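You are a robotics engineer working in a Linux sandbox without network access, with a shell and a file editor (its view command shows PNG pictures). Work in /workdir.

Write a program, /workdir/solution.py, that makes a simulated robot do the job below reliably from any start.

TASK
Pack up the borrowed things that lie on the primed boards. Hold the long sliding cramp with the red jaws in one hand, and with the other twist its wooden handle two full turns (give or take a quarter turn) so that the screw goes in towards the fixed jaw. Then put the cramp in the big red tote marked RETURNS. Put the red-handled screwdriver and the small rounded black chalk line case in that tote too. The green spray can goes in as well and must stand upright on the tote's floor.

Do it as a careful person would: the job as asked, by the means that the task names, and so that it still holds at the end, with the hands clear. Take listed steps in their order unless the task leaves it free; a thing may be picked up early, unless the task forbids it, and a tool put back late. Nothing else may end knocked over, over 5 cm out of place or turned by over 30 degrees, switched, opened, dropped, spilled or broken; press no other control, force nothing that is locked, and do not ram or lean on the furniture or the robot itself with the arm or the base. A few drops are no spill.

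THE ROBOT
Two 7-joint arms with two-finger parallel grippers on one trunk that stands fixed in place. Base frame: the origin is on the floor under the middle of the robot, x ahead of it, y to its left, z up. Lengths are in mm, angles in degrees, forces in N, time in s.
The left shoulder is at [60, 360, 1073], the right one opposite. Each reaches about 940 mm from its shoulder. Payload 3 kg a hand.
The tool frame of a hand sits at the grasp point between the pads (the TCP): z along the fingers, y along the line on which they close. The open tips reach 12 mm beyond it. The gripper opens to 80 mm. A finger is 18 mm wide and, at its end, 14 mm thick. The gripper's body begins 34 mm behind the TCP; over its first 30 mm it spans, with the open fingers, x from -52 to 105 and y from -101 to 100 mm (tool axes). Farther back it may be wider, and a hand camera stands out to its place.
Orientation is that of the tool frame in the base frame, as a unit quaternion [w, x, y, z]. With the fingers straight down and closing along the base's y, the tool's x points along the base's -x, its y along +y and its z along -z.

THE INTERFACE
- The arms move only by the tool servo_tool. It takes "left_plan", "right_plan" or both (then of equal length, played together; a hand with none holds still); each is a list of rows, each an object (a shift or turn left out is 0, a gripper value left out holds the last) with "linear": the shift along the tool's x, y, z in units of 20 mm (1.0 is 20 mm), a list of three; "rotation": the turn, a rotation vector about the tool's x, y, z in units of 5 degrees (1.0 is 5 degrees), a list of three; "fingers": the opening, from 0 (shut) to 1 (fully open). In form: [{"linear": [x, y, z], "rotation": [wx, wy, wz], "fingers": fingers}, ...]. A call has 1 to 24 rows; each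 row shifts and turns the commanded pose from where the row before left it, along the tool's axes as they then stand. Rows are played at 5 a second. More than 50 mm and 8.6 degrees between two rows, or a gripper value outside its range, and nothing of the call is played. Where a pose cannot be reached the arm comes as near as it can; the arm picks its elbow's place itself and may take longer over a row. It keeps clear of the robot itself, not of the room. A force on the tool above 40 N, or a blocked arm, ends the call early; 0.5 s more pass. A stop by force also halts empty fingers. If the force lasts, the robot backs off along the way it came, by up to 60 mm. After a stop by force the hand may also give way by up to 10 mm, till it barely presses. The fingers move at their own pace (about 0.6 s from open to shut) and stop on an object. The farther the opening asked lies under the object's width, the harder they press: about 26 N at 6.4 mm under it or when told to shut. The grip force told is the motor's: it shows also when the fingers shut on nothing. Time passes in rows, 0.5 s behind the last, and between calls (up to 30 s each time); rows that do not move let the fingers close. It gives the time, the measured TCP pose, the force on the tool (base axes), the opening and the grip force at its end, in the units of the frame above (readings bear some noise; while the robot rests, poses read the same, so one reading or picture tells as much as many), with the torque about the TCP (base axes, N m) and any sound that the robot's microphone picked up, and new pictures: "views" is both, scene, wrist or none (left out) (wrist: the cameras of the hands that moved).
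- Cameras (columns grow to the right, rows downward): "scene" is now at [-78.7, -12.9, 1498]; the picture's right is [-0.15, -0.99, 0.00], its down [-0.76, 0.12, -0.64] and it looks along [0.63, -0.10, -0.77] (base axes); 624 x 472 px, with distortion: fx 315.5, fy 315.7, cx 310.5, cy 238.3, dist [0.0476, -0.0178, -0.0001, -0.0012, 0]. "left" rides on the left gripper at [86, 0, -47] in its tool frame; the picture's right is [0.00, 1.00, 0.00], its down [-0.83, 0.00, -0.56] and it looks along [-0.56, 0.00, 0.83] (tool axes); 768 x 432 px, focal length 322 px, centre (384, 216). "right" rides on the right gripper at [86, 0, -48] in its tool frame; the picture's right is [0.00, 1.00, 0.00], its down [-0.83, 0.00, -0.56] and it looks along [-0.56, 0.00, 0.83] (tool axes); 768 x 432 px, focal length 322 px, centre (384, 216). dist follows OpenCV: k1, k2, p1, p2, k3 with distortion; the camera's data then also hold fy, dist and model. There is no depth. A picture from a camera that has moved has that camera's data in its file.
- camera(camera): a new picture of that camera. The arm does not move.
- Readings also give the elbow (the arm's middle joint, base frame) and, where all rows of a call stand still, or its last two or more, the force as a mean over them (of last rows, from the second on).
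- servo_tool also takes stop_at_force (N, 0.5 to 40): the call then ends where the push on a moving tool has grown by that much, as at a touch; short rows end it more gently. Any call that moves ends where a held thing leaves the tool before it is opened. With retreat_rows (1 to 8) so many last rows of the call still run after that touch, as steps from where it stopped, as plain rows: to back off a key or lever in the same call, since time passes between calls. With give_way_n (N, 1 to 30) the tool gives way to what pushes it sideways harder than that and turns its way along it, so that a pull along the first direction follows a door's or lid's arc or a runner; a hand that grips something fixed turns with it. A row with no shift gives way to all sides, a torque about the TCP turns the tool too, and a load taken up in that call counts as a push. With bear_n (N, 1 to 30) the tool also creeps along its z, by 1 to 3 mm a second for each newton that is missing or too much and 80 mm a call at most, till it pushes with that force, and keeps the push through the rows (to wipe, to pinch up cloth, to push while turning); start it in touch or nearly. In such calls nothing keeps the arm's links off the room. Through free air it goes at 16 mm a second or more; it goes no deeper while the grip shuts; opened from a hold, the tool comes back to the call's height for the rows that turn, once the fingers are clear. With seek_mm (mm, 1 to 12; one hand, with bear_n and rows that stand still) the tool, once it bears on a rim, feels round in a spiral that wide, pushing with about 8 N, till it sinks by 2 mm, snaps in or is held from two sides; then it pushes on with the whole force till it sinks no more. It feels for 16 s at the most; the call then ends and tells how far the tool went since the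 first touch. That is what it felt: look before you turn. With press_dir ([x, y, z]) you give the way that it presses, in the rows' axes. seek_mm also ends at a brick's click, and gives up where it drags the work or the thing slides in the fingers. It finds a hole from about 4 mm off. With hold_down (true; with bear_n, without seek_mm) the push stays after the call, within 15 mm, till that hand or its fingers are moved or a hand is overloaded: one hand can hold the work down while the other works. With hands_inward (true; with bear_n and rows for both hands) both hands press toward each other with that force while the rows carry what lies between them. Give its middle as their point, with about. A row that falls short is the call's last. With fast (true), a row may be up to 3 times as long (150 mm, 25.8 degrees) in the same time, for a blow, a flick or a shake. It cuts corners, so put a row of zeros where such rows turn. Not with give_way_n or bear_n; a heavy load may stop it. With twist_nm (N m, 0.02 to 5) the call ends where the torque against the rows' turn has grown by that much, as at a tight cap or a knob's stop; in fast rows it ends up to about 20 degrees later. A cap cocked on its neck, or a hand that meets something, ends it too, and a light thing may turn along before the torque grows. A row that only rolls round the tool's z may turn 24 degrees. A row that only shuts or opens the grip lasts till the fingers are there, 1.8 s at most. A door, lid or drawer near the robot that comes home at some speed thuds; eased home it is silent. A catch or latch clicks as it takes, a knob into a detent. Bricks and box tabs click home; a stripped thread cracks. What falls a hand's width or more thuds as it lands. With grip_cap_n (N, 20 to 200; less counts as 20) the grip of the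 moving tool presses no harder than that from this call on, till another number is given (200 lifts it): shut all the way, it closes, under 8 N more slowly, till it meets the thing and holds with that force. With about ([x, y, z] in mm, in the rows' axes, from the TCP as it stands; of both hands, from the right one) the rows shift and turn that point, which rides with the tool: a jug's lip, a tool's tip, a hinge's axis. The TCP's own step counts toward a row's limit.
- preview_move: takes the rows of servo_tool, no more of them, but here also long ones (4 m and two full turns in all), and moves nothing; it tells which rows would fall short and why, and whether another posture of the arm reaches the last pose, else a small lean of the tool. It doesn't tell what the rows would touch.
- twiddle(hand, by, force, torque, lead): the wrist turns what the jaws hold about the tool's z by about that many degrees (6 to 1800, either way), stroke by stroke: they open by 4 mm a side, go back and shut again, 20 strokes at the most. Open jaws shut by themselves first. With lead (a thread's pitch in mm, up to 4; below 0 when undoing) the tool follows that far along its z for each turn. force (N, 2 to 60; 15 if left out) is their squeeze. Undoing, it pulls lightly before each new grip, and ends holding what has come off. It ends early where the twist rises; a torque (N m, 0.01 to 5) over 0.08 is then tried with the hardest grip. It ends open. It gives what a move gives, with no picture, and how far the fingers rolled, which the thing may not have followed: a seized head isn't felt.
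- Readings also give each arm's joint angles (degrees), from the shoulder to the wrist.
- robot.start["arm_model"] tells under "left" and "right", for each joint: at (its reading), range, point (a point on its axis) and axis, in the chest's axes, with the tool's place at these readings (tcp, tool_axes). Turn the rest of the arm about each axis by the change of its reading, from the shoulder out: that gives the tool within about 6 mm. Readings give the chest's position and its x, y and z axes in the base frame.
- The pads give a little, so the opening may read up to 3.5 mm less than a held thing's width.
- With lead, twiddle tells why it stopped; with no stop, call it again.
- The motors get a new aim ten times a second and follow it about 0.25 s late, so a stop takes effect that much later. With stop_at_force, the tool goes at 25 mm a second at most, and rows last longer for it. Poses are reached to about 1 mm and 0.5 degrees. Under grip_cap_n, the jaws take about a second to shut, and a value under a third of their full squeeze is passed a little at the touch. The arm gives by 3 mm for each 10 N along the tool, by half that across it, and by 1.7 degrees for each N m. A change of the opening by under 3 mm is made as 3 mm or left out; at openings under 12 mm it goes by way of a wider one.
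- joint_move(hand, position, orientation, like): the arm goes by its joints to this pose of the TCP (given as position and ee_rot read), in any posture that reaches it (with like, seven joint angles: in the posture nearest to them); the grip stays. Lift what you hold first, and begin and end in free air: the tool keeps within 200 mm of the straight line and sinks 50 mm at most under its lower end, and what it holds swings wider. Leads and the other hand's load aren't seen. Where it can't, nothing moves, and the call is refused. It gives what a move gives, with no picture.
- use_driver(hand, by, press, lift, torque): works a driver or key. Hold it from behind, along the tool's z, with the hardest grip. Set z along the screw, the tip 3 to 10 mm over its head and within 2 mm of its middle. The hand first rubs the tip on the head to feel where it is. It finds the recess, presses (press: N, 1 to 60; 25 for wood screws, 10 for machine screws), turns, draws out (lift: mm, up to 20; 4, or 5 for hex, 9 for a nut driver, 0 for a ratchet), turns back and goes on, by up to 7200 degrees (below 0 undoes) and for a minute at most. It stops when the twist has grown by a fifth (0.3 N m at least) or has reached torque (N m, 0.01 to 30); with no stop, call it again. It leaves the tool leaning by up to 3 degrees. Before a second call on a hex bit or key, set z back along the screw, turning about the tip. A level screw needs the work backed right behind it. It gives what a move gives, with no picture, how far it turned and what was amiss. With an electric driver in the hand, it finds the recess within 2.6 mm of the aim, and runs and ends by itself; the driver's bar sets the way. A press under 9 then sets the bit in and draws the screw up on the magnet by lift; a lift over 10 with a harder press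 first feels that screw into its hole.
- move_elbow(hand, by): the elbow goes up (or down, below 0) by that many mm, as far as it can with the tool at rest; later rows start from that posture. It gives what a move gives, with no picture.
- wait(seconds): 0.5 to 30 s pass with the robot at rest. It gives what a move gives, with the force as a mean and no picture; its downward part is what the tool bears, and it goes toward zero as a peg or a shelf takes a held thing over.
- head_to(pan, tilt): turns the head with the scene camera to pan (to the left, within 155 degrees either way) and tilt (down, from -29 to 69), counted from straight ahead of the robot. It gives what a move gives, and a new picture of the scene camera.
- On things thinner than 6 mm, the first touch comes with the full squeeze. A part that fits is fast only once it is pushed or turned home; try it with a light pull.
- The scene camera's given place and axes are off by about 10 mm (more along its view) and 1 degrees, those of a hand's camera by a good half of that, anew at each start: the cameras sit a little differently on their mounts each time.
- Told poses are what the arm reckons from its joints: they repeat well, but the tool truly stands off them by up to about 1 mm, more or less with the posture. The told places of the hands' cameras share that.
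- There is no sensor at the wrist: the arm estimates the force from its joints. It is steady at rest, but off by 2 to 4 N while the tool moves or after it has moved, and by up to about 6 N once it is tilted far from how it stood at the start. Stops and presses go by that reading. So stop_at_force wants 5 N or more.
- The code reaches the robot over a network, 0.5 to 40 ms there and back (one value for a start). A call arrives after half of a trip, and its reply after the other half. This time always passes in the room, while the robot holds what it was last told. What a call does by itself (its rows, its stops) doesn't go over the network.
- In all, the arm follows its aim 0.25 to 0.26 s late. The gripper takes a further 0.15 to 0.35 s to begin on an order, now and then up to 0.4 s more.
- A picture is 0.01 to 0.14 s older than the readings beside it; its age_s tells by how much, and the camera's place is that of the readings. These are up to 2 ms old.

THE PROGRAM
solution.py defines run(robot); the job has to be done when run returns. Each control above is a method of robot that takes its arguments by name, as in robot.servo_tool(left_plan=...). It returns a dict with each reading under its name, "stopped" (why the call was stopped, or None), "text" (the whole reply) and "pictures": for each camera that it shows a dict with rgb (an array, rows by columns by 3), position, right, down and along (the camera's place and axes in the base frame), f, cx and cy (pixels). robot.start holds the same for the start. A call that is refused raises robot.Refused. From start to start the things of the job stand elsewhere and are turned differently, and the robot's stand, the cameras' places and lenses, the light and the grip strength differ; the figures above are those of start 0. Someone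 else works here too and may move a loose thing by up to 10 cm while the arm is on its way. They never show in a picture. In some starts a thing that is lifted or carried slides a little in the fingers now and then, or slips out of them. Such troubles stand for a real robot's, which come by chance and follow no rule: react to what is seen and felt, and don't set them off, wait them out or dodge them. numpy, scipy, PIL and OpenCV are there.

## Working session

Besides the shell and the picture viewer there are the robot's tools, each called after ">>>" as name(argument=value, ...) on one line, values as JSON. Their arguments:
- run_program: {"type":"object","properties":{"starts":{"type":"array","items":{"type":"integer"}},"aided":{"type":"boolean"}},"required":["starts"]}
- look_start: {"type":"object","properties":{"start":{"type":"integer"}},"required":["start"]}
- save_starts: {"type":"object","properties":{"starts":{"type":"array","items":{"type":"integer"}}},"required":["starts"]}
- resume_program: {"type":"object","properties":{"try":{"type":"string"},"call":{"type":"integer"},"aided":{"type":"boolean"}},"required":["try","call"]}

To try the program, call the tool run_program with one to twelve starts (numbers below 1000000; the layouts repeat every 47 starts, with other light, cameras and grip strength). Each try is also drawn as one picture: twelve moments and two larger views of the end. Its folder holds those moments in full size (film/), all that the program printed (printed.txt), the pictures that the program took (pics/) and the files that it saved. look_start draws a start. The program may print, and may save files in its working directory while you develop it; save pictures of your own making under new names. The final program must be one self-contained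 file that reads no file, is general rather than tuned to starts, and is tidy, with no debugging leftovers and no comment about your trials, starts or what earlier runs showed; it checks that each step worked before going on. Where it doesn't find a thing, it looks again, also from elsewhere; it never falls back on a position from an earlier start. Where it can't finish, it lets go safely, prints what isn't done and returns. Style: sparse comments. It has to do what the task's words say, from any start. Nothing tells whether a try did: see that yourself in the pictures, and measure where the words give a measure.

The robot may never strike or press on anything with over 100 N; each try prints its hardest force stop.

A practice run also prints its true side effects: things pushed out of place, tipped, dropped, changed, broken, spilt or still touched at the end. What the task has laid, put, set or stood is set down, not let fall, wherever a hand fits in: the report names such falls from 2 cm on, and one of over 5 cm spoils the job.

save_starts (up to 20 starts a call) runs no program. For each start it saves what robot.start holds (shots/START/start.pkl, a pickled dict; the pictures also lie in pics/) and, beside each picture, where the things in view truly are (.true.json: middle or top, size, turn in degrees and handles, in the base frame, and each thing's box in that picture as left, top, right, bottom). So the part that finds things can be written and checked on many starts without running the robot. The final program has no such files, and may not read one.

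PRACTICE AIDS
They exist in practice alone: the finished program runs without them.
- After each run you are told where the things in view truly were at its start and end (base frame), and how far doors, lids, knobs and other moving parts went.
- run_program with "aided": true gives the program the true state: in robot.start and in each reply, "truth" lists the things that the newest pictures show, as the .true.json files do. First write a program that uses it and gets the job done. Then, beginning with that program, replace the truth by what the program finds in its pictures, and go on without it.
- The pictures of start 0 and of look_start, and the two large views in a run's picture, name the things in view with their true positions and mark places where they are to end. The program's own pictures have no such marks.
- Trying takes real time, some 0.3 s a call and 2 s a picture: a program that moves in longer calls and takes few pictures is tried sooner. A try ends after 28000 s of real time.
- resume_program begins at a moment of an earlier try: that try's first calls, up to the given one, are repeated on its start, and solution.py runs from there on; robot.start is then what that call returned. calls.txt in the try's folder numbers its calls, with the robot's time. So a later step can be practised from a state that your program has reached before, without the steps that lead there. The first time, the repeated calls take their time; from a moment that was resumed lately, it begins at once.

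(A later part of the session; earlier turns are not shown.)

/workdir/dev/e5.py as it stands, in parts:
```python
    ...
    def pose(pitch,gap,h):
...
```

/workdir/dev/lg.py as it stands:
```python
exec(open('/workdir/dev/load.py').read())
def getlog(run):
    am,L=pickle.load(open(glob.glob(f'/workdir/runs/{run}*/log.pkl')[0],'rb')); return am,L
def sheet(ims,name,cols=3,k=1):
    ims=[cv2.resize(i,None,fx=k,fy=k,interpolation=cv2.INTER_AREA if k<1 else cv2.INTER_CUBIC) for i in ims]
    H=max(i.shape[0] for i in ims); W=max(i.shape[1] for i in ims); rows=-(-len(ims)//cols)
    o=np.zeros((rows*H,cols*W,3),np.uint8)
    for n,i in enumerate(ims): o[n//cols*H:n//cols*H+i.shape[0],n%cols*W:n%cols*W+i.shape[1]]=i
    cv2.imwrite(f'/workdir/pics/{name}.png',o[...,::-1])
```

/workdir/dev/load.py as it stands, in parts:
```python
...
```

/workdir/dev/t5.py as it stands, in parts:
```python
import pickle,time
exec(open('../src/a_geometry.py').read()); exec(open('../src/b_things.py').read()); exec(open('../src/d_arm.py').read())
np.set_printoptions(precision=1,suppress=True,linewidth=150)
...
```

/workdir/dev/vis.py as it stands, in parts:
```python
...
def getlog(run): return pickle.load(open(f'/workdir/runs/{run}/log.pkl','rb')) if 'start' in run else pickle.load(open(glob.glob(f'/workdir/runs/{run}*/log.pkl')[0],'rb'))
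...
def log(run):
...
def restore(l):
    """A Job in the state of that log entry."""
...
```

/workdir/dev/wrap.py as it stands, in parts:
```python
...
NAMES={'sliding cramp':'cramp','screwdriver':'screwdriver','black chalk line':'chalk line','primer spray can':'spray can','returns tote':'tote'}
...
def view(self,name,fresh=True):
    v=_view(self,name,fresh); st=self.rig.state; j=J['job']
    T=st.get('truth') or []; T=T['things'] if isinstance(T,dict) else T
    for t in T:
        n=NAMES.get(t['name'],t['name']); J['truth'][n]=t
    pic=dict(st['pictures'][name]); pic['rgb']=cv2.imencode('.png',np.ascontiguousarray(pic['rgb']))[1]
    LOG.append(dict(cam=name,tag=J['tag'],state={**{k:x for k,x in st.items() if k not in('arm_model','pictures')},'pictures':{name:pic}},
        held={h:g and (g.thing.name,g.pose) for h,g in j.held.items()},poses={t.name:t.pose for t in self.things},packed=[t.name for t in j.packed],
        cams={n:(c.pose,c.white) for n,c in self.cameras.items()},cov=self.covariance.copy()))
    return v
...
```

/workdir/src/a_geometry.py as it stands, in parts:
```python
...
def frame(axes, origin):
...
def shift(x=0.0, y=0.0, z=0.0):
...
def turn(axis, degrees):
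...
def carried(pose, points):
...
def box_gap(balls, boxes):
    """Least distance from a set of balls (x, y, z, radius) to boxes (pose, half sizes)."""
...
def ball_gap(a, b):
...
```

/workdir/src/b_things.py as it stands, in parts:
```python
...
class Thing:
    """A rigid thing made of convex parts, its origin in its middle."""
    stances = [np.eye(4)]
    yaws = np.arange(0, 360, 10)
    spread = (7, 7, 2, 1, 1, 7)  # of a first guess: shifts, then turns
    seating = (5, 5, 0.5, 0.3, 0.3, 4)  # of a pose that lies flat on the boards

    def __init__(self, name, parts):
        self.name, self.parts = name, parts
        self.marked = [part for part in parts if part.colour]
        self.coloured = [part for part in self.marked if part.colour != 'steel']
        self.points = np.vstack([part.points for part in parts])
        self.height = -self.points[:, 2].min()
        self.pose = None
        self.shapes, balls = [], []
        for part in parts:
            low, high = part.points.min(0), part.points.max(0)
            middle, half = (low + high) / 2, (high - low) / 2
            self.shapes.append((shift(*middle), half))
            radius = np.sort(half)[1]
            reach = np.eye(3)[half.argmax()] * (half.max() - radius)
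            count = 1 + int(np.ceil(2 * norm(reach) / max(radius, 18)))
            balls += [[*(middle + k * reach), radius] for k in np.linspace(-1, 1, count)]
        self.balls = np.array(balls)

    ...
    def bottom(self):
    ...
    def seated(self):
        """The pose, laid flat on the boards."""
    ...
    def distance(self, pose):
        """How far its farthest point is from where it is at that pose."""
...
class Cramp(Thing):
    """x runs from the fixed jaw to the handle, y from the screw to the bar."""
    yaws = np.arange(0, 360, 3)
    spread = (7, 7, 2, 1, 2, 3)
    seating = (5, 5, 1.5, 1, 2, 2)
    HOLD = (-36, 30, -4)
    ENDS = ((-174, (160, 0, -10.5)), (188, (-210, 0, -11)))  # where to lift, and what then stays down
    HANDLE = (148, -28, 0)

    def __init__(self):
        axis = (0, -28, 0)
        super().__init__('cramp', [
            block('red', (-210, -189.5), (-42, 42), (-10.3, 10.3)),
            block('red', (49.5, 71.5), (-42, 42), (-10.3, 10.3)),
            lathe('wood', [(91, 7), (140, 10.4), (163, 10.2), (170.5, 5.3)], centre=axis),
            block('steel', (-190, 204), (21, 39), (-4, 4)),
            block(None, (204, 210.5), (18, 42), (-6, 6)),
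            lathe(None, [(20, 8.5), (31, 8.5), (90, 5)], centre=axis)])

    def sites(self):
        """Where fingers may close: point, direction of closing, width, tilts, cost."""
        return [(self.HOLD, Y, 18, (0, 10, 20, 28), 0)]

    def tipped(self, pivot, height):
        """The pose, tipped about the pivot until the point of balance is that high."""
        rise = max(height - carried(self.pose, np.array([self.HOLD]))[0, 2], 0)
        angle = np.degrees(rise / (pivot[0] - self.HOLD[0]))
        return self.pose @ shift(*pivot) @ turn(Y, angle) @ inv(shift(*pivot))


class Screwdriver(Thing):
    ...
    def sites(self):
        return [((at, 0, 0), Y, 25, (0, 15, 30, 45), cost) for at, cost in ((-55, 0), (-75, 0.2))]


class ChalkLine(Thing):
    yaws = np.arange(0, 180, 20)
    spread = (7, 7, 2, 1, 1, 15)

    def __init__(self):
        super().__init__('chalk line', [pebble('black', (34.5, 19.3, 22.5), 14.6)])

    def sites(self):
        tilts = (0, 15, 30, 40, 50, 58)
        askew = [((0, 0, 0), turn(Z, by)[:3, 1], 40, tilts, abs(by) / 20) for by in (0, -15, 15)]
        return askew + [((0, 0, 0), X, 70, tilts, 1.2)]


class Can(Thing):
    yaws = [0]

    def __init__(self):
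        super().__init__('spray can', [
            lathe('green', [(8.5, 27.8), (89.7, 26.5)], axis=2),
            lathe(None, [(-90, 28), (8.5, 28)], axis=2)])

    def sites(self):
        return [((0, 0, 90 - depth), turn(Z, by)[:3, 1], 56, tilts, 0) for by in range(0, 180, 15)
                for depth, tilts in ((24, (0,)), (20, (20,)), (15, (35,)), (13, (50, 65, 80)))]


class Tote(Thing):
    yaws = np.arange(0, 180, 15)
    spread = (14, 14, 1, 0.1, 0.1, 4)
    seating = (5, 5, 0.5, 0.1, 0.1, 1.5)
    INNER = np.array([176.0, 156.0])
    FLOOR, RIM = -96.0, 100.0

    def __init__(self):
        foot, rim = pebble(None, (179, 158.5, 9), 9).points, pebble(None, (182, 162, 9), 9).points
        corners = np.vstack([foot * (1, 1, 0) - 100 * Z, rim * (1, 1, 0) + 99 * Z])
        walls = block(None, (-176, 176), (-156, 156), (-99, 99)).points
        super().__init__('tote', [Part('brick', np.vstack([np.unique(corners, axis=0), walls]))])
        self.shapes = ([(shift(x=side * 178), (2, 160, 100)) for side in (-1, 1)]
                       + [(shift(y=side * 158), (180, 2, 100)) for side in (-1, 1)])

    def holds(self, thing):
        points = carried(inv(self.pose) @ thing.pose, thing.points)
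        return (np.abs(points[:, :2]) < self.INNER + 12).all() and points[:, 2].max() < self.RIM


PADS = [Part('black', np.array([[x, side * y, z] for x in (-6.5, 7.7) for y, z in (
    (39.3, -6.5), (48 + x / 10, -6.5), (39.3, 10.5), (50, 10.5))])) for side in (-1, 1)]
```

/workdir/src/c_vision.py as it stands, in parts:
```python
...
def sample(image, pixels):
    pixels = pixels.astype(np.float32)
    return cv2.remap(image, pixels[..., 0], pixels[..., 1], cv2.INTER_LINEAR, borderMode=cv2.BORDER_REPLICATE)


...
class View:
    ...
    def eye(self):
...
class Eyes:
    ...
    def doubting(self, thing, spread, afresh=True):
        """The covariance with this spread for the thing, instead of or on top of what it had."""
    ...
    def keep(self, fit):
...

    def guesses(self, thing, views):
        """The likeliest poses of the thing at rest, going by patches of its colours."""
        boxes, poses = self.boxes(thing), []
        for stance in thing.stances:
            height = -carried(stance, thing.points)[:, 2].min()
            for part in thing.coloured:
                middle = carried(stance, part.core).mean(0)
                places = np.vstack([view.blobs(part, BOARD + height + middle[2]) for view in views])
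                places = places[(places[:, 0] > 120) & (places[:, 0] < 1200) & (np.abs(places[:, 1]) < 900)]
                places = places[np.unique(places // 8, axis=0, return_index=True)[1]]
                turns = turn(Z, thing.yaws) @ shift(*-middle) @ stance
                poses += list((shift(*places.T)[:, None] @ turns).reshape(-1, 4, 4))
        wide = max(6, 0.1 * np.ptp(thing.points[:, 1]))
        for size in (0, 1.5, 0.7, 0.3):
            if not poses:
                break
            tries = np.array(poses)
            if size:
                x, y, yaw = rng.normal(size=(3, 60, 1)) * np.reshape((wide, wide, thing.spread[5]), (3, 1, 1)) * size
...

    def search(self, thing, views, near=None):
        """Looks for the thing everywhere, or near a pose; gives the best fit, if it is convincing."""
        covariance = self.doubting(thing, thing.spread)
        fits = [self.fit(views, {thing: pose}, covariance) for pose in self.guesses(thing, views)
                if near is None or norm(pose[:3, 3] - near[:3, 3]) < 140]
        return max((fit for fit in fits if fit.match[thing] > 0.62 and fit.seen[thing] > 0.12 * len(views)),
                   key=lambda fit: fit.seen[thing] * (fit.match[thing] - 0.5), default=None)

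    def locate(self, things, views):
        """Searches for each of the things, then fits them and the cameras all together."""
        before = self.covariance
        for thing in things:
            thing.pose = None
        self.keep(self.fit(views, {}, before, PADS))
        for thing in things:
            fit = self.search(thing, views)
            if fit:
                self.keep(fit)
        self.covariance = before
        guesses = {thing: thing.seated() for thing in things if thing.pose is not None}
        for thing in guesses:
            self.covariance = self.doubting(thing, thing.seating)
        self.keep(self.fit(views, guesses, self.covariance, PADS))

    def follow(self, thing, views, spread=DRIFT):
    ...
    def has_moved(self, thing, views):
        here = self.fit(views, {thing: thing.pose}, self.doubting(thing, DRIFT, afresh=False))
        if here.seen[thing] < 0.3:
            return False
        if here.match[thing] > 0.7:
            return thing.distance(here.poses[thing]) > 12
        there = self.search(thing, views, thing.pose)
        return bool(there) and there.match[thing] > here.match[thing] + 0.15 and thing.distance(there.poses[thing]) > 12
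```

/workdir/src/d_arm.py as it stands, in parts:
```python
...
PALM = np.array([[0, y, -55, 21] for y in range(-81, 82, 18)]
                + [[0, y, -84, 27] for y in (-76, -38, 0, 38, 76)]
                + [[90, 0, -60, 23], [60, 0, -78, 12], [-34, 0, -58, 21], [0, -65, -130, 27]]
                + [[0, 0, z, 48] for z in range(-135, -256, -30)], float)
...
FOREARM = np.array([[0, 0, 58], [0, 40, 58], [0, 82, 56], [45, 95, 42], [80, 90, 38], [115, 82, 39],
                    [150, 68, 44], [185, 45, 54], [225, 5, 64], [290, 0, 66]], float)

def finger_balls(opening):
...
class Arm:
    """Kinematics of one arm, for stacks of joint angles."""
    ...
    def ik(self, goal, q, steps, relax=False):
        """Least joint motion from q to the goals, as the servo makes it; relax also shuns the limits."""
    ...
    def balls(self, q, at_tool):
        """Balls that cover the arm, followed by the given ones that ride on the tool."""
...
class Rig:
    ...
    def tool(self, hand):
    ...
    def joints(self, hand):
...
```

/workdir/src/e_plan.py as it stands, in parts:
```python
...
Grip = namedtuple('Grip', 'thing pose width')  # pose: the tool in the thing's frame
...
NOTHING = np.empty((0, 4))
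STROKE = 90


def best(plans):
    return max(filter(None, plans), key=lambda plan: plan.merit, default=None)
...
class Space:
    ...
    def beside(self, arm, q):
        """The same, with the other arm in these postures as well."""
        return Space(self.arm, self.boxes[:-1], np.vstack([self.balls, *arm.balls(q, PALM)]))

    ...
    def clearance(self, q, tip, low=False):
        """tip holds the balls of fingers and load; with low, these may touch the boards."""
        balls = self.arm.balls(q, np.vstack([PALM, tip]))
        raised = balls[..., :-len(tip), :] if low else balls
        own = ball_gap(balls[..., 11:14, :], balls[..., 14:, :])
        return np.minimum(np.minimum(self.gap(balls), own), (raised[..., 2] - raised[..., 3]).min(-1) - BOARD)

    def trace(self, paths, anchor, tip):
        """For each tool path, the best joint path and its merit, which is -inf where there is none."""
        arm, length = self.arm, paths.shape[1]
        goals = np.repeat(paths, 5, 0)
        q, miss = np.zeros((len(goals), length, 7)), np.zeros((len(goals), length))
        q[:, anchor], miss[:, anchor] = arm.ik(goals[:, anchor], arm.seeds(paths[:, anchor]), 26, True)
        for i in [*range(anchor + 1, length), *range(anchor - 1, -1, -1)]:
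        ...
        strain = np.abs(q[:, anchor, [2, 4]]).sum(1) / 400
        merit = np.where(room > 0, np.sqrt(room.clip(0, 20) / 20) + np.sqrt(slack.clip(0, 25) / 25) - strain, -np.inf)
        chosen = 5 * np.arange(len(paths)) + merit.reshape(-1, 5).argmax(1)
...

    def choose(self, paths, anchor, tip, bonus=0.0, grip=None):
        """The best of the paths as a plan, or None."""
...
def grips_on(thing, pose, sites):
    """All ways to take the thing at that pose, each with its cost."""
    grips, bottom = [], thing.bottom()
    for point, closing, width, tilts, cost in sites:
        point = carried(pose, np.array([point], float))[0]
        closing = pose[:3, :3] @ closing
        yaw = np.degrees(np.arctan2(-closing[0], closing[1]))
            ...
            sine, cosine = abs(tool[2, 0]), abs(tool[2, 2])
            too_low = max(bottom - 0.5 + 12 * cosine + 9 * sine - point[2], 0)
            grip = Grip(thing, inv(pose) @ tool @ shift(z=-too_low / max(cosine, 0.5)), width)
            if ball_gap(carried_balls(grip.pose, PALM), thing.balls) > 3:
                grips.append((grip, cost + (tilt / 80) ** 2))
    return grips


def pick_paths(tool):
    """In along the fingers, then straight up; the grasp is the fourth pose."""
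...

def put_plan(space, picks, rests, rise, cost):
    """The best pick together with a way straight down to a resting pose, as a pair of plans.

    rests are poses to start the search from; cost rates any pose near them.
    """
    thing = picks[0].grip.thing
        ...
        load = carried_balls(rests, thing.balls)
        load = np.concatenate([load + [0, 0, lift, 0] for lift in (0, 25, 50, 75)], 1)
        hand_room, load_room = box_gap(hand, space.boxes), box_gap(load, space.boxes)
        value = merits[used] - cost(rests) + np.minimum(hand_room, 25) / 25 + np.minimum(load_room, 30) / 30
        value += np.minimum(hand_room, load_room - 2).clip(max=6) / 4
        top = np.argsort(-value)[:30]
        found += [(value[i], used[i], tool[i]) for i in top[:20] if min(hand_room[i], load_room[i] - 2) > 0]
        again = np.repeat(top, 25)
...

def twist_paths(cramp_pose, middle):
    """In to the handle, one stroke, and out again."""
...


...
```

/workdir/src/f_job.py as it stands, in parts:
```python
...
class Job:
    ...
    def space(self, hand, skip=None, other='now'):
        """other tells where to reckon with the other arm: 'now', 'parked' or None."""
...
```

View /workdir/pics/f.png

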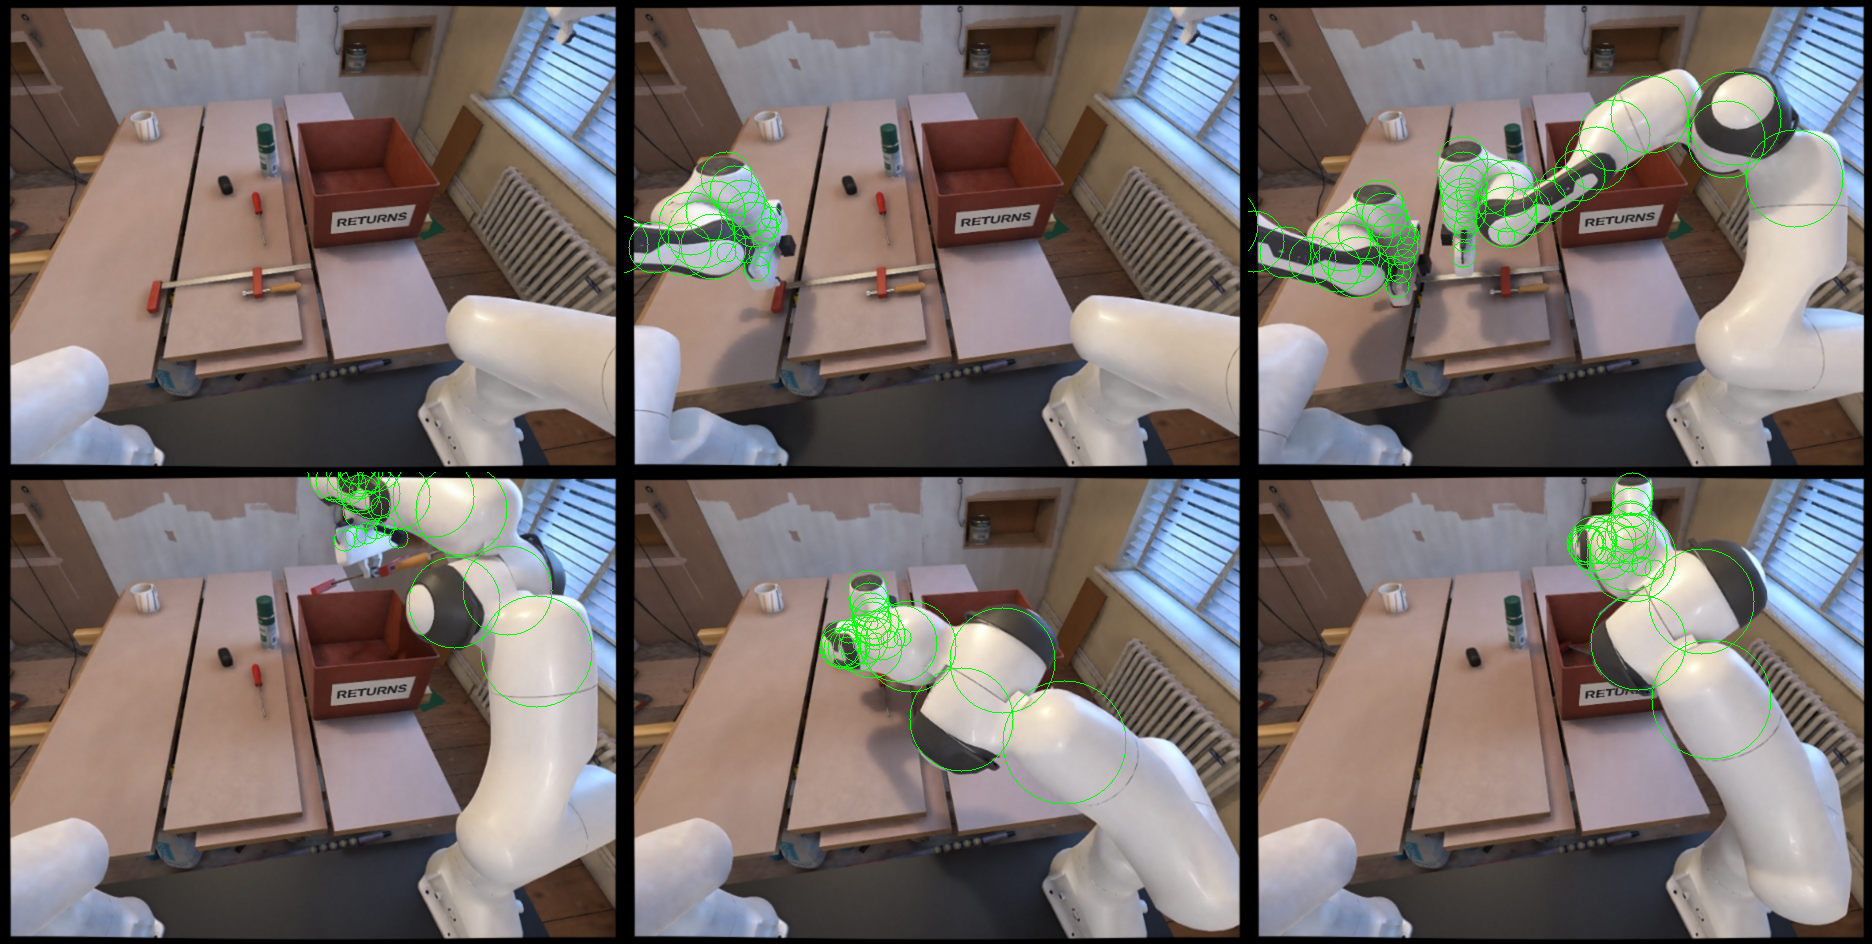

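```bash
cd /workdir; export OMP_NUM_THREADS=1; cat > dev/h3.py <<'E'
exec(open('/workdir/dev/vis.py').read())
am,L=getlog('017_start70'); st=dict(L[0]['state']); st['arm_model']=am
ims=[]
for n in ('013_right','017_right','020_right'):
    J=json.load(open(f'runs/020_start70/pics/{n}.json')); im=cv2.imread(f'runs/020_start70/pics/{n}.png')
    told=frame([J['right'],J['down'],J['along']],J['position']); f=J['f']
    arm=Arm(st,'left'); q=np.array([36,58,17,55,-47,73,-74.]); B=arm.balls(q,PALM)
    loc=carried(inv(told),B[:,:3]); im=cv2.resize(im,None,fx=2,fy=2,interpolation=cv2.INTER_CUBIC)
    for i,(b,l) in enumerate(zip(B,loc)):
        c=(int(2*(f*l[0]/l[2]+J['cx'])),int(2*(f*l[1]/l[2]+J['cy'])))
        if l[2]>30 and (i<14 or i in(14,23,24,28,29,32,37)): cv2.circle(im,c,int(2*f*b[3]/l[2]),(0,255,0) if i!=32 else (0,0,255),1)
        if i==1: c0=c
    x,y=max(c0[0]-280,0),max(min(c0[1]-280,864-560),0)
    ims.append(im[y:y+560,x:x+560,::-1])
sheet(ims,'f',3)
E
python dev/h3.py
```

```text
(no output)
```

View /workdir/pics/f.png

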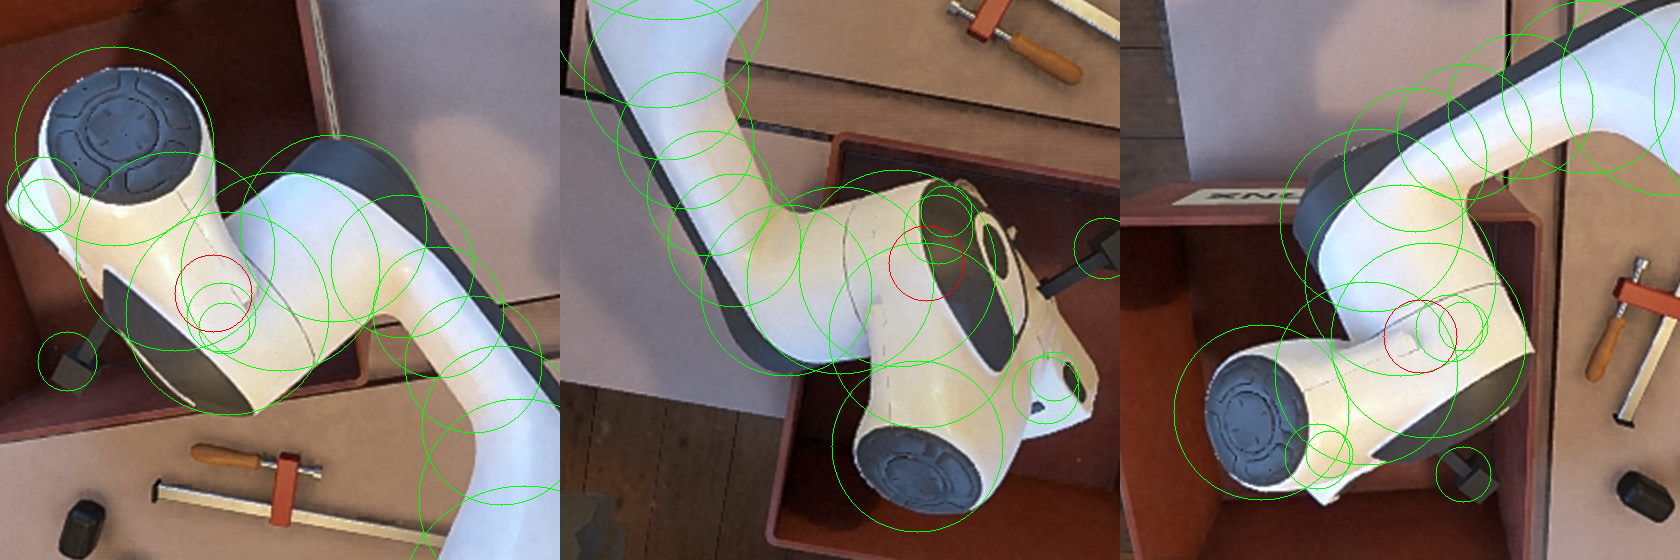

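```bash
cd /workdir; export OMP_NUM_THREADS=1; cat > dev/h4.py <<'E'
exec(open('/workdir/dev/vis.py').read())
for run in ('017_start47','017_start63','017_start48','017_start57','017_start70'):
    L=log(run); out=[]
    for i,l in enumerate(L):
        if l['tag']=='close_on' and l['cam']=='right' and l['held']['left']:
            j,N=restore(l); r=j.rig; arm=r.arms['right']; q=r.joints('right'); T=r.tool('right'); g=[]
            for z in (0,45,90):
                q=arm.ik((T@shift(z=z))[None],q[None],8)[0][0]
                g.append(round(ball_gap(arm.balls(q,PALM),r.arms['left'].balls(r.joints('left'),PALM))))
            out.append((i,g))
    print(run,out)
E
python dev/h4.py; head -40 runs/017_start47/printed.txt | cut -c1-170; ls dev/t9.py; cat dev/t9.py dev/lay.py
```

```text
017_start47 [(17, [-7, 1, -1]), (26, [1, 4, 2]), (35, [-9, -3, -6]), (44, [-1, 0, -1]), (60, [1, 1, 1]), (69, [4, 5, 2])]
017_start63 [(10, [-14, -8, 9]), (19, [-14, -7, 10]), (28, [-16, -7, 11]), (37, [-17, -10, 8]), (46, [-15, -7, 10]), (55, [-14, -7, 11]), (64, [-13, -9, 7]), (73, [-15, -11, 5])]
017_start48 [(10, [48, 46, 31])]
017_start57 [(10, [51, 49, 35])]
017_start70 [(10, [42, 24, 7])]
30 survey [1 -0 0] [-0 0 -1] [1 1 -0] [1 0 -0] [1 0 -0]
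30 pick left cramp 1.7 [0.0 0.0 -1.0]
   #9 cramp s0.6 m0.66 d[2 -0 0 -0 -0 0] e[-2 1 -1]
69 servo_tool stopped in row 1 (left hand): the force on the tool passed its limit at 40 N (the readings are from 
Setback: the fingers did not get hold of the cramp.
101 survey [1 -0 0] [0 -0 -1] [1 -0 1]t23 [1 0 0] [1 0 -0]
101 pick left cramp 1.7 [0.0 -0.0 -1.0]
   #16 cramp s0.5 m0.66 d[1 -1 -0 -0 -0 0] e[-1 1 -1]
   touch [569 182 824]
126 pick right cramp 3.5 [0.2 -0.0 -1.0]
130 joint_move was refused: it found no way there; nothing moved
   #18 cramp s0.5 m0.62 d[-2 -1 0 0 0 -0] e[1 0 -2]t3
Setback: the fingers did not get hold of the cramp.
178 survey [1 0 0] [1 -0 -1] [1 -0 0]t23 [1 0 -0] [1 0 -0]
178 pick left cramp 1.7 [0.0 -0.0 -1.0]
   #25 cramp s0.5 m0.68 d[2 -0 0 0 -0 0] e[-1 0 -1]
195 servo_tool stopped in row 1 (left hand): the force on the tool passed its limit at 40 N (the readings are from 
196 pick right cramp 3.5 [0.2 -0.0 -1.0]
203 joint_move was refused: it found no way there; nothing moved
   #27 cramp s0.5 m0.48 d[-2 2 -0 0 0 -0] e[-0 -2 8]
Setback: the fingers did not get hold of the cramp.
250 survey [1 0 0] [1 -0 -1] [1 -0 0]t23 [1 -0 0] [1 -0 -0]
250 pick left cramp 1.7 [0.0 -0.0 -1.0]
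   #34 cramp s0.6 m0.70 d[1 -0 0 0 -0 0] e[-1 0 -1]
   touch [570 182 824]
275 pick right cramp 3.5 [0.2 -0.0 -1.0]
282 joint_move was refused: it found no way there; nothing moved
   #36 cramp s0.6 m0.72 d[-3 -1 0 -0 0 -0] e[2 0 -2]t3
Setback: the fingers did not get hold of the cramp.
327 survey [1 -0 0] [0 -0 -1] [1 -0 0]t23 [1 -0 -0] [1 0 -0]
327 pick left cramp 1.7 [0.0 0.0 -1.0]
   #43 cramp s0.5 m0.68 d[1 -0 -0 0 -0 0] e[-1 0 -1]
   touch [570 181 824]
352 pick right cramp 3.5 [0.2 -0.0 -1.0]
359 joint_move was refused: it found no way there; nothing moved
   #45 cramp s0.6 m0.64 d[-2 0 0 0 -0 -0] e[1 -0 -1]t3
Setback: the fingers did not get hold of the cramp.
408 survey [1 0 -0] [-0 0 -1] [1 -0 0]t23 [1 0 -0] [1 0 -0]
408 pick left cramp 1.7 [-0.0 -0.0 -1.0]
   #52 cramp s0.6 m0.67 d[1 -0 0 0 -0 0] e[-1 1 -1]
dev/t9.py
exec(open('/workdir/dev/t8.py').read().split('for s in map')[0])
for s in map(int,sys.argv[1:]):
    d,P=start(s); j=Job(FR(d)); cramp=j.cramp
    for t in j.items+[j.tote]: t.pose=P[t.name]
    if P['cramp'][2,3]<822: j.cramp.pose=j.cramp.pose@turn(Y,-2.2)
    lifter=j.space('left',cramp,'parked')
    for along,pivot in cramp.ENDS:
        tipped=cramp.tipped(pivot,BOARD+RAISE)
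        L=pick_plans(lifter, cramp, sites=[((along, 30, -2), Y, 18, (0, 15, 30,42), 0)])
        sp=j.space('right',cramp,None)
        H=[p for p in pick_plans(sp,cramp,tipped) if j.plan_cramp_to_tote(sp,p.grip)]
        print(s,along,'lifters',[(tilt(p.grip.pose),int(np.sign(p.grip.pose[0,0]))) for p in L],'holders',[(tilt(p.grip.pose),int(np.sign(p.grip.pose[0,0]))) for p in H])
        if L and H: print(np.array([[ball_gap(lifter.arm.balls(l.q[3],PALM),sp.arm.balls(h.q[3],PALM)) for h in H] for l in L]).max())
exec(open('/workdir/dev/load.py').read())
for s in range(47):
    d,T=start(s); print(s,*[f"{k[:3]} {T[k][0,3]:.0f},{T[k][1,3]:.0f}"+(f",{np.degrees(np.arctan2(T[k][1,0],T[k][0,0])):.0f}" if k!='spray can' else '') for k in ('tote','cramp','screwdriver','chalk line','spray can') if k in T],sep='|')
```

```bash
cd /workdir; rm -rf src_bak2; cp -r src src_bak2; python - <<'E'
def sub(f,*pairs):
    s=open(f).read()
    for a,b in pairs:
        assert s.count(a)==1,(f,a,s.count(a))
        s=s.replace(a,b)
    open(f,'w').write(s)
sub('src/b_things.py',
("""    stances = [np.eye(4)]
    yaws = np.arange(0, 360, 10)
    spread = (7, 7, 2, 1, 1, 7)  # of a first guess: shifts, then turns
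""","""    stances = [(np.eye(4), range(0, 360, 10))]  # how it may lie, and the headings to try
    spread = (7, 7, 2, 1, 1, 7)  # of a first guess: shifts, then turns
    tumbled = (8, 8, 8, 6, 6, 8)  # of a guess after it may have fallen
"""),
("max(radius, 18)","max(radius, 10)"),
("""    yaws = np.arange(0, 360, 3)
    spread = (7, 7, 2, 1, 2, 3)
""","""    stances = [(np.eye(4), range(0, 360, 3))]
    spread = (7, 7, 2, 1, 2, 3)
    tumbled = (8, 8, 7, 6, 3, 3)
"""),
("""    HANDLE = (148, -28, 0)
""","""    HANDLE = (148, -28, 0)
    PITCH = 2.0
"""),
("""    def tipped(self, pivot, height):""","""    def screw_in(self, degrees):
        self.parts[2].points[:, 0] -= self.PITCH * degrees / 360

    def tipped(self, pivot, height):"""),
("((-55, 0), (-75, 0.2))","((-55, 0), (-68, 0.4))"),
("""    yaws = np.arange(0, 180, 20)
    spread = (7, 7, 2, 1, 1, 15)
""","""    stances = [(np.eye(4), range(0, 180, 20))]
    spread = (7, 7, 2, 1, 1, 15)
    tumbled = (8, 8, 8, 4, 4, 15)
"""),
("askew = [((0, 0, 0), turn","askew = [((0, 0, -6), turn"),
("askew + [((0, 0, 0), X,","askew + [((0, 0, -6), X,"),
("""    yaws = [0]
""","""    stances = [(np.eye(4), [0]), (turn(Y, 90), range(0, 360, 15))]
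"""),
("((24, (0,)), (20, (20,)), (15, (35,)), (13, (50, 65, 80)))]\n","""((29, (0,)), (22, (20,)), (19, (35,)), (17, (50, 65, 80)))]

    def upright(self):
        return self.pose[2, 2] > 0.9

    def standing_up(self):
        \"\"\"Poses that tip it up onto its foot, within the place where it lies.\"\"\"
        level = np.cross(self.pose[:3, 2], Z)
        level /= norm(level)
        angles = np.linspace(0, np.degrees(np.arccos(self.pose[2, 2])), 7)
        poses = shift(*self.pose[:3, 3]) @ turn(level, angles) @ inv(shift(*self.pose[:3, 3])) @ self.pose
        return shift(z=self.bottom() - carried(poses, self.points)[..., 2].min(1)) @ poses
"""),
("""    yaws = np.arange(0, 180, 15)
    spread = (14, 14, 1, 0.1, 0.1, 4)
""","""    stances = [(np.eye(4), range(0, 180, 15))]
    spread = tumbled = (14, 14, 1, 0.1, 0.1, 4)
"""),
("(shift(x=side * 178), (2, 160, 100))","(shift(x=side * 179), (3, 162, 100))"),
("(shift(y=side * 158), (180, 2, 100))","(shift(y=side * 159), (182, 3, 100))"),
)
sub('src/c_vision.py',
("""    pixels = pixels.astype(np.float32)
    return cv2.remap(image, pixels[..., 0], pixels[..., 1], cv2.INTER_LINEAR, borderMode=cv2.BORDER_REPLICATE)
""","""    return np.concatenate([cv2.remap(image, chunk, None, cv2.INTER_LINEAR, borderMode=cv2.BORDER_REPLICATE)
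                           for chunk in np.array_split(pixels.astype(np.float32), 1 + len(pixels) // 30000)])
"""),
("""    def guesses(self, thing, views):""","""    def guesses(self, thing, views, tumbled=False):"""),
("for stance in thing.stances:","for stance, yaws in thing.stances if tumbled else thing.stances[:1]:"),
("turn(Z, thing.yaws)","turn(Z, yaws)"),
("""    def search(self, thing, views, near=None):
        \"\"\"Looks for the thing everywhere, or near a pose; gives the best fit, if it is convincing.\"\"\"
        covariance = self.doubting(thing, thing.spread)
        fits = [self.fit(views, {thing: pose}, covariance) for pose in self.guesses(thing, views)
                if near is None or norm(pose[:3, 3] - near[:3, 3]) < 140]
        return max((fit for fit in fits if fit.match[thing] > 0.62 and fit.seen[thing] > 0.12 * len(views)),
                   key=lambda fit: fit.seen[thing] * (fit.match[thing] - 0.5), default=None)

    def locate(self, things, views):
        \"\"\"Searches for each of the things, then fits them and the cameras all together.\"\"\"
        before = self.covariance
        for thing in things:
            thing.pose = None
        self.keep(self.fit(views, {}, before, PADS))
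        for thing in things:
            fit = self.search(thing, views)
            if fit:
                self.keep(fit)
        self.covariance = before
        guesses = {thing: thing.seated() for thing in things if thing.pose is not None}
        for thing in guesses:
            self.covariance = self.doubting(thing, thing.seating)
        self.keep(self.fit(views, guesses, self.covariance, PADS))
""","""    def search(self, thing, views, poses, spread):
        \"\"\"The best fit from these poses, if any is convincing.\"\"\"
        covariance = self.doubting(thing, spread)
        fits = [self.fit(views, {thing: pose}, covariance) for pose in poses if pose is not None]
        return max((fit for fit in fits if fit.match[thing] > 0.62 and fit.seen[thing] > min(0.12 * len(views), 1)),
                   key=lambda fit: fit.seen[thing] * (fit.match[thing] - 0.5), default=None)

    def locate(self, things, views, tumbled):
        \"\"\"Searches for each of the things, then fits them and the cameras all together.\"\"\"
        before, last = self.covariance, {thing: thing.pose for thing in things}
        for thing in things:
            thing.pose = None
        self.keep(self.fit(views, {}, before, PADS))
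        for thing in things:
            fit = self.search(thing, views, [last[thing], *self.guesses(thing, views, tumbled)],
                              thing.tumbled if tumbled else thing.spread)
            if fit:
                self.keep(fit)
        self.covariance, guesses = before, {}
        for thing in things:
            if thing.pose is not None:
                flat = not tumbled or thing.distance(thing.seated()) < 6
                guesses[thing] = thing.seated() if flat else thing.pose
                self.covariance = self.doubting(thing, thing.seating if flat else thing.tumbled)
        self.keep(self.fit(views, guesses, self.covariance, PADS))
"""),
("""        there = self.search(thing, views, thing.pose)
""","""        near = [pose for pose in self.guesses(thing, views) if norm(pose[:3, 3] - thing.pose[:3, 3]) < 140]
        there = self.search(thing, views, near, thing.spread)
"""),
)
sub('src/d_arm.py',
("[-34, 0, -58, 21], [0, -65, -130, 27]]","[-34, 0, -58, 21], [0, -65, -130, 27], [0, 65, -130, 27]]"),
("[290, 0, 66]], float)","[280, 0, 66], [330, 0, 62]], float)"),
)
sub('src/e_plan.py',
("STROKE = 90\n","STROKE = 90\nMARGIN = 4  # the least clearance of a plan\nAPART = (0, 0, 0, 10)  # and what the arms keep from each other on top of it\n"),
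("*arm.balls(q, PALM)]))","*(arm.balls(q, PALM) + APART)]))"),
("own = ball_gap(balls[..., 11:14, :], balls[..., 14:, :])","own = ball_gap(*np.split(balls[..., len(FOREARM) + 1:, :], [3], -2))"),
("np.where(room > 0,","np.where(room > MARGIN,"),
("""    grips, bottom = [], thing.bottom()
    for point, closing, width, tilts, cost in sites:
        point = carried(pose, np.array([point], float))[0]
""","""    grips, bottom, points = [], thing.bottom(), carried(pose, thing.points)
    for point, closing, width, tilts, cost in sites:
        point = carried(pose, np.array([point], float))[0]
        near = np.vstack([point, points[norm((points - point)[:, :2], axis=1) < 40]])
"""),
("""            too_low = max(bottom - 0.5 + 12 * cosine + 9 * sine - point[2], 0)
            grip = Grip(thing, inv(pose) @ tool @ shift(z=-too_low / max(cosine, 0.5)), width)
""","""            off_board = (bottom + 1 + 12 * cosine + 9 * sine - point[2]) / max(cosine, 0.5)
            off_palm = ((point - near) @ tool[:3, 2]).max() - 31
            grip = Grip(thing, inv(pose) @ tool @ shift(z=-max(off_board, off_palm, 0)), width)
"""),
("""        load = np.concatenate([load + [0, 0, lift, 0] for lift in (0, 25, 50, 75)], 1)
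        hand_room, load_room = box_gap(hand, space.boxes), box_gap(load, space.boxes)
""","""        hand_room = box_gap(hand, space.boxes) - MARGIN
        load_room = np.minimum(box_gap(load, space.boxes), ball_gap(load * (1, 1, 0, 1), others)) - MARGIN
"""),
("np.minimum(hand_room, load_room - 2).clip(max=6) / 4","np.minimum(hand_room, load_room).clip(max=4) / 4"),
("min(hand_room[i], load_room[i] - 2) > 0","min(hand_room[i], load_room[i]) > 0"),
("def put_plan(space, picks, rests, rise, cost):","def put_plan(space, others, picks, rests, rise, cost):"),
("""    rests are poses to start the search from; cost rates any pose near them.
""","""    others are the footprints to keep off; rests are poses to start the search from; cost rates any pose near them.
"""),
("""def twist_paths(""","""def stand_plan(space, can):
    \"\"\"Takes the fallen can by its cap, tips it up and draws back; the grasp is the fourth pose.\"\"\"
    across = np.cross(can.pose[2, :3], Z)
    grips = [grip for grip, _ in grips_on(can, can.pose, [((0, 0, 72), across, 56, (0, 20, 35, 50, 60), 0)])]
    if not grips:
        return None
    tools = can.standing_up() @ np.array([grip.pose for grip in grips])[:, None]
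    paths = np.concatenate([pick_paths(tools[:, 0])[:, :3], tools, tools[:, -1:] @ shift(z=[-30, -70])], 1)
    plan = space.choose(paths, 6, finger_balls(80))
    return plan and plan._replace(grip=Grip(can, inv(can.pose) @ plan.path[3], 56))


def twist_paths("""),
)
sub('dev/wrap.py',("n=NAMES.get(t['name'],t['name']); J['truth'][n]=t","if t['name']!='tote': J['truth'][NAMES.get(t['name'],t['name'])]=t"))
E
cat dev/t8.py; sed -n 60,110p runs/017_start70/printed.txt | cut -c1-150; grep -n "no longer" -B4 -A3 runs/017_start70/printed.txt | cut -c1-150
```

```text
exec(open('/workdir/dev/load.py').read())
class FR:
    class Refused(Exception): pass
    def __init__(s,d): s.start=d
class Eyes:
    def __init__(s,*a): pass
class Stop(Exception): pass
def tilt(T): return round(np.degrees(np.arctan2(-T[0,2],-T[2,2])))
for s in map(int,sys.argv[1:]):
    d,P=start(s); j=Job(FR(d))
    for t in j.items+[j.tote]: t.pose=P[t.name]
    if P['cramp'][2,3]<822: j.cramp.pose=j.cramp.pose@turn(Y,-2.2)
    out=[]; j.park=lambda h:0; j.lift=lambda h:0; j.check_hold=lambda h:0; j.rig.line=lambda *a,**k:0; j.rig.grip=lambda *a,**k:0
    def co(h,p): out.append((h,p.grip.pose[:3,3],tilt(p.grip.pose),int(np.sign(p.grip.pose[0,0])),round(float(p.merit),2))); j.held[h]=p.grip
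    j.close_on=co; t0=time.time(); j.take_cramp(); print(s,*out,round(time.time()-t0,1))
9-   #14 cramp s1.7 m0.64 d[2 0 1 1 -1 0] e[1 -1 -0]t44
10-   #17 cramp s1.7 m0.56 d[-5 0 -2 1 0 -1] e[1 -5 -2]t41
11-   turned 720 719.3 grip [-33 29 -3]
12-199 lay_cramp
13:Setback: the screwdriver is no longer where it was.
14-229 survey [1 -0 1] [1 -0 0]t23 [1 -1 0] [1 -0 0]
15-229 lay_cramp
16-   #25 cramp UNSEEN s0.2 m0.40 d[-0 0 0 -0 -0 -0] e[3 2 -4]t30
```

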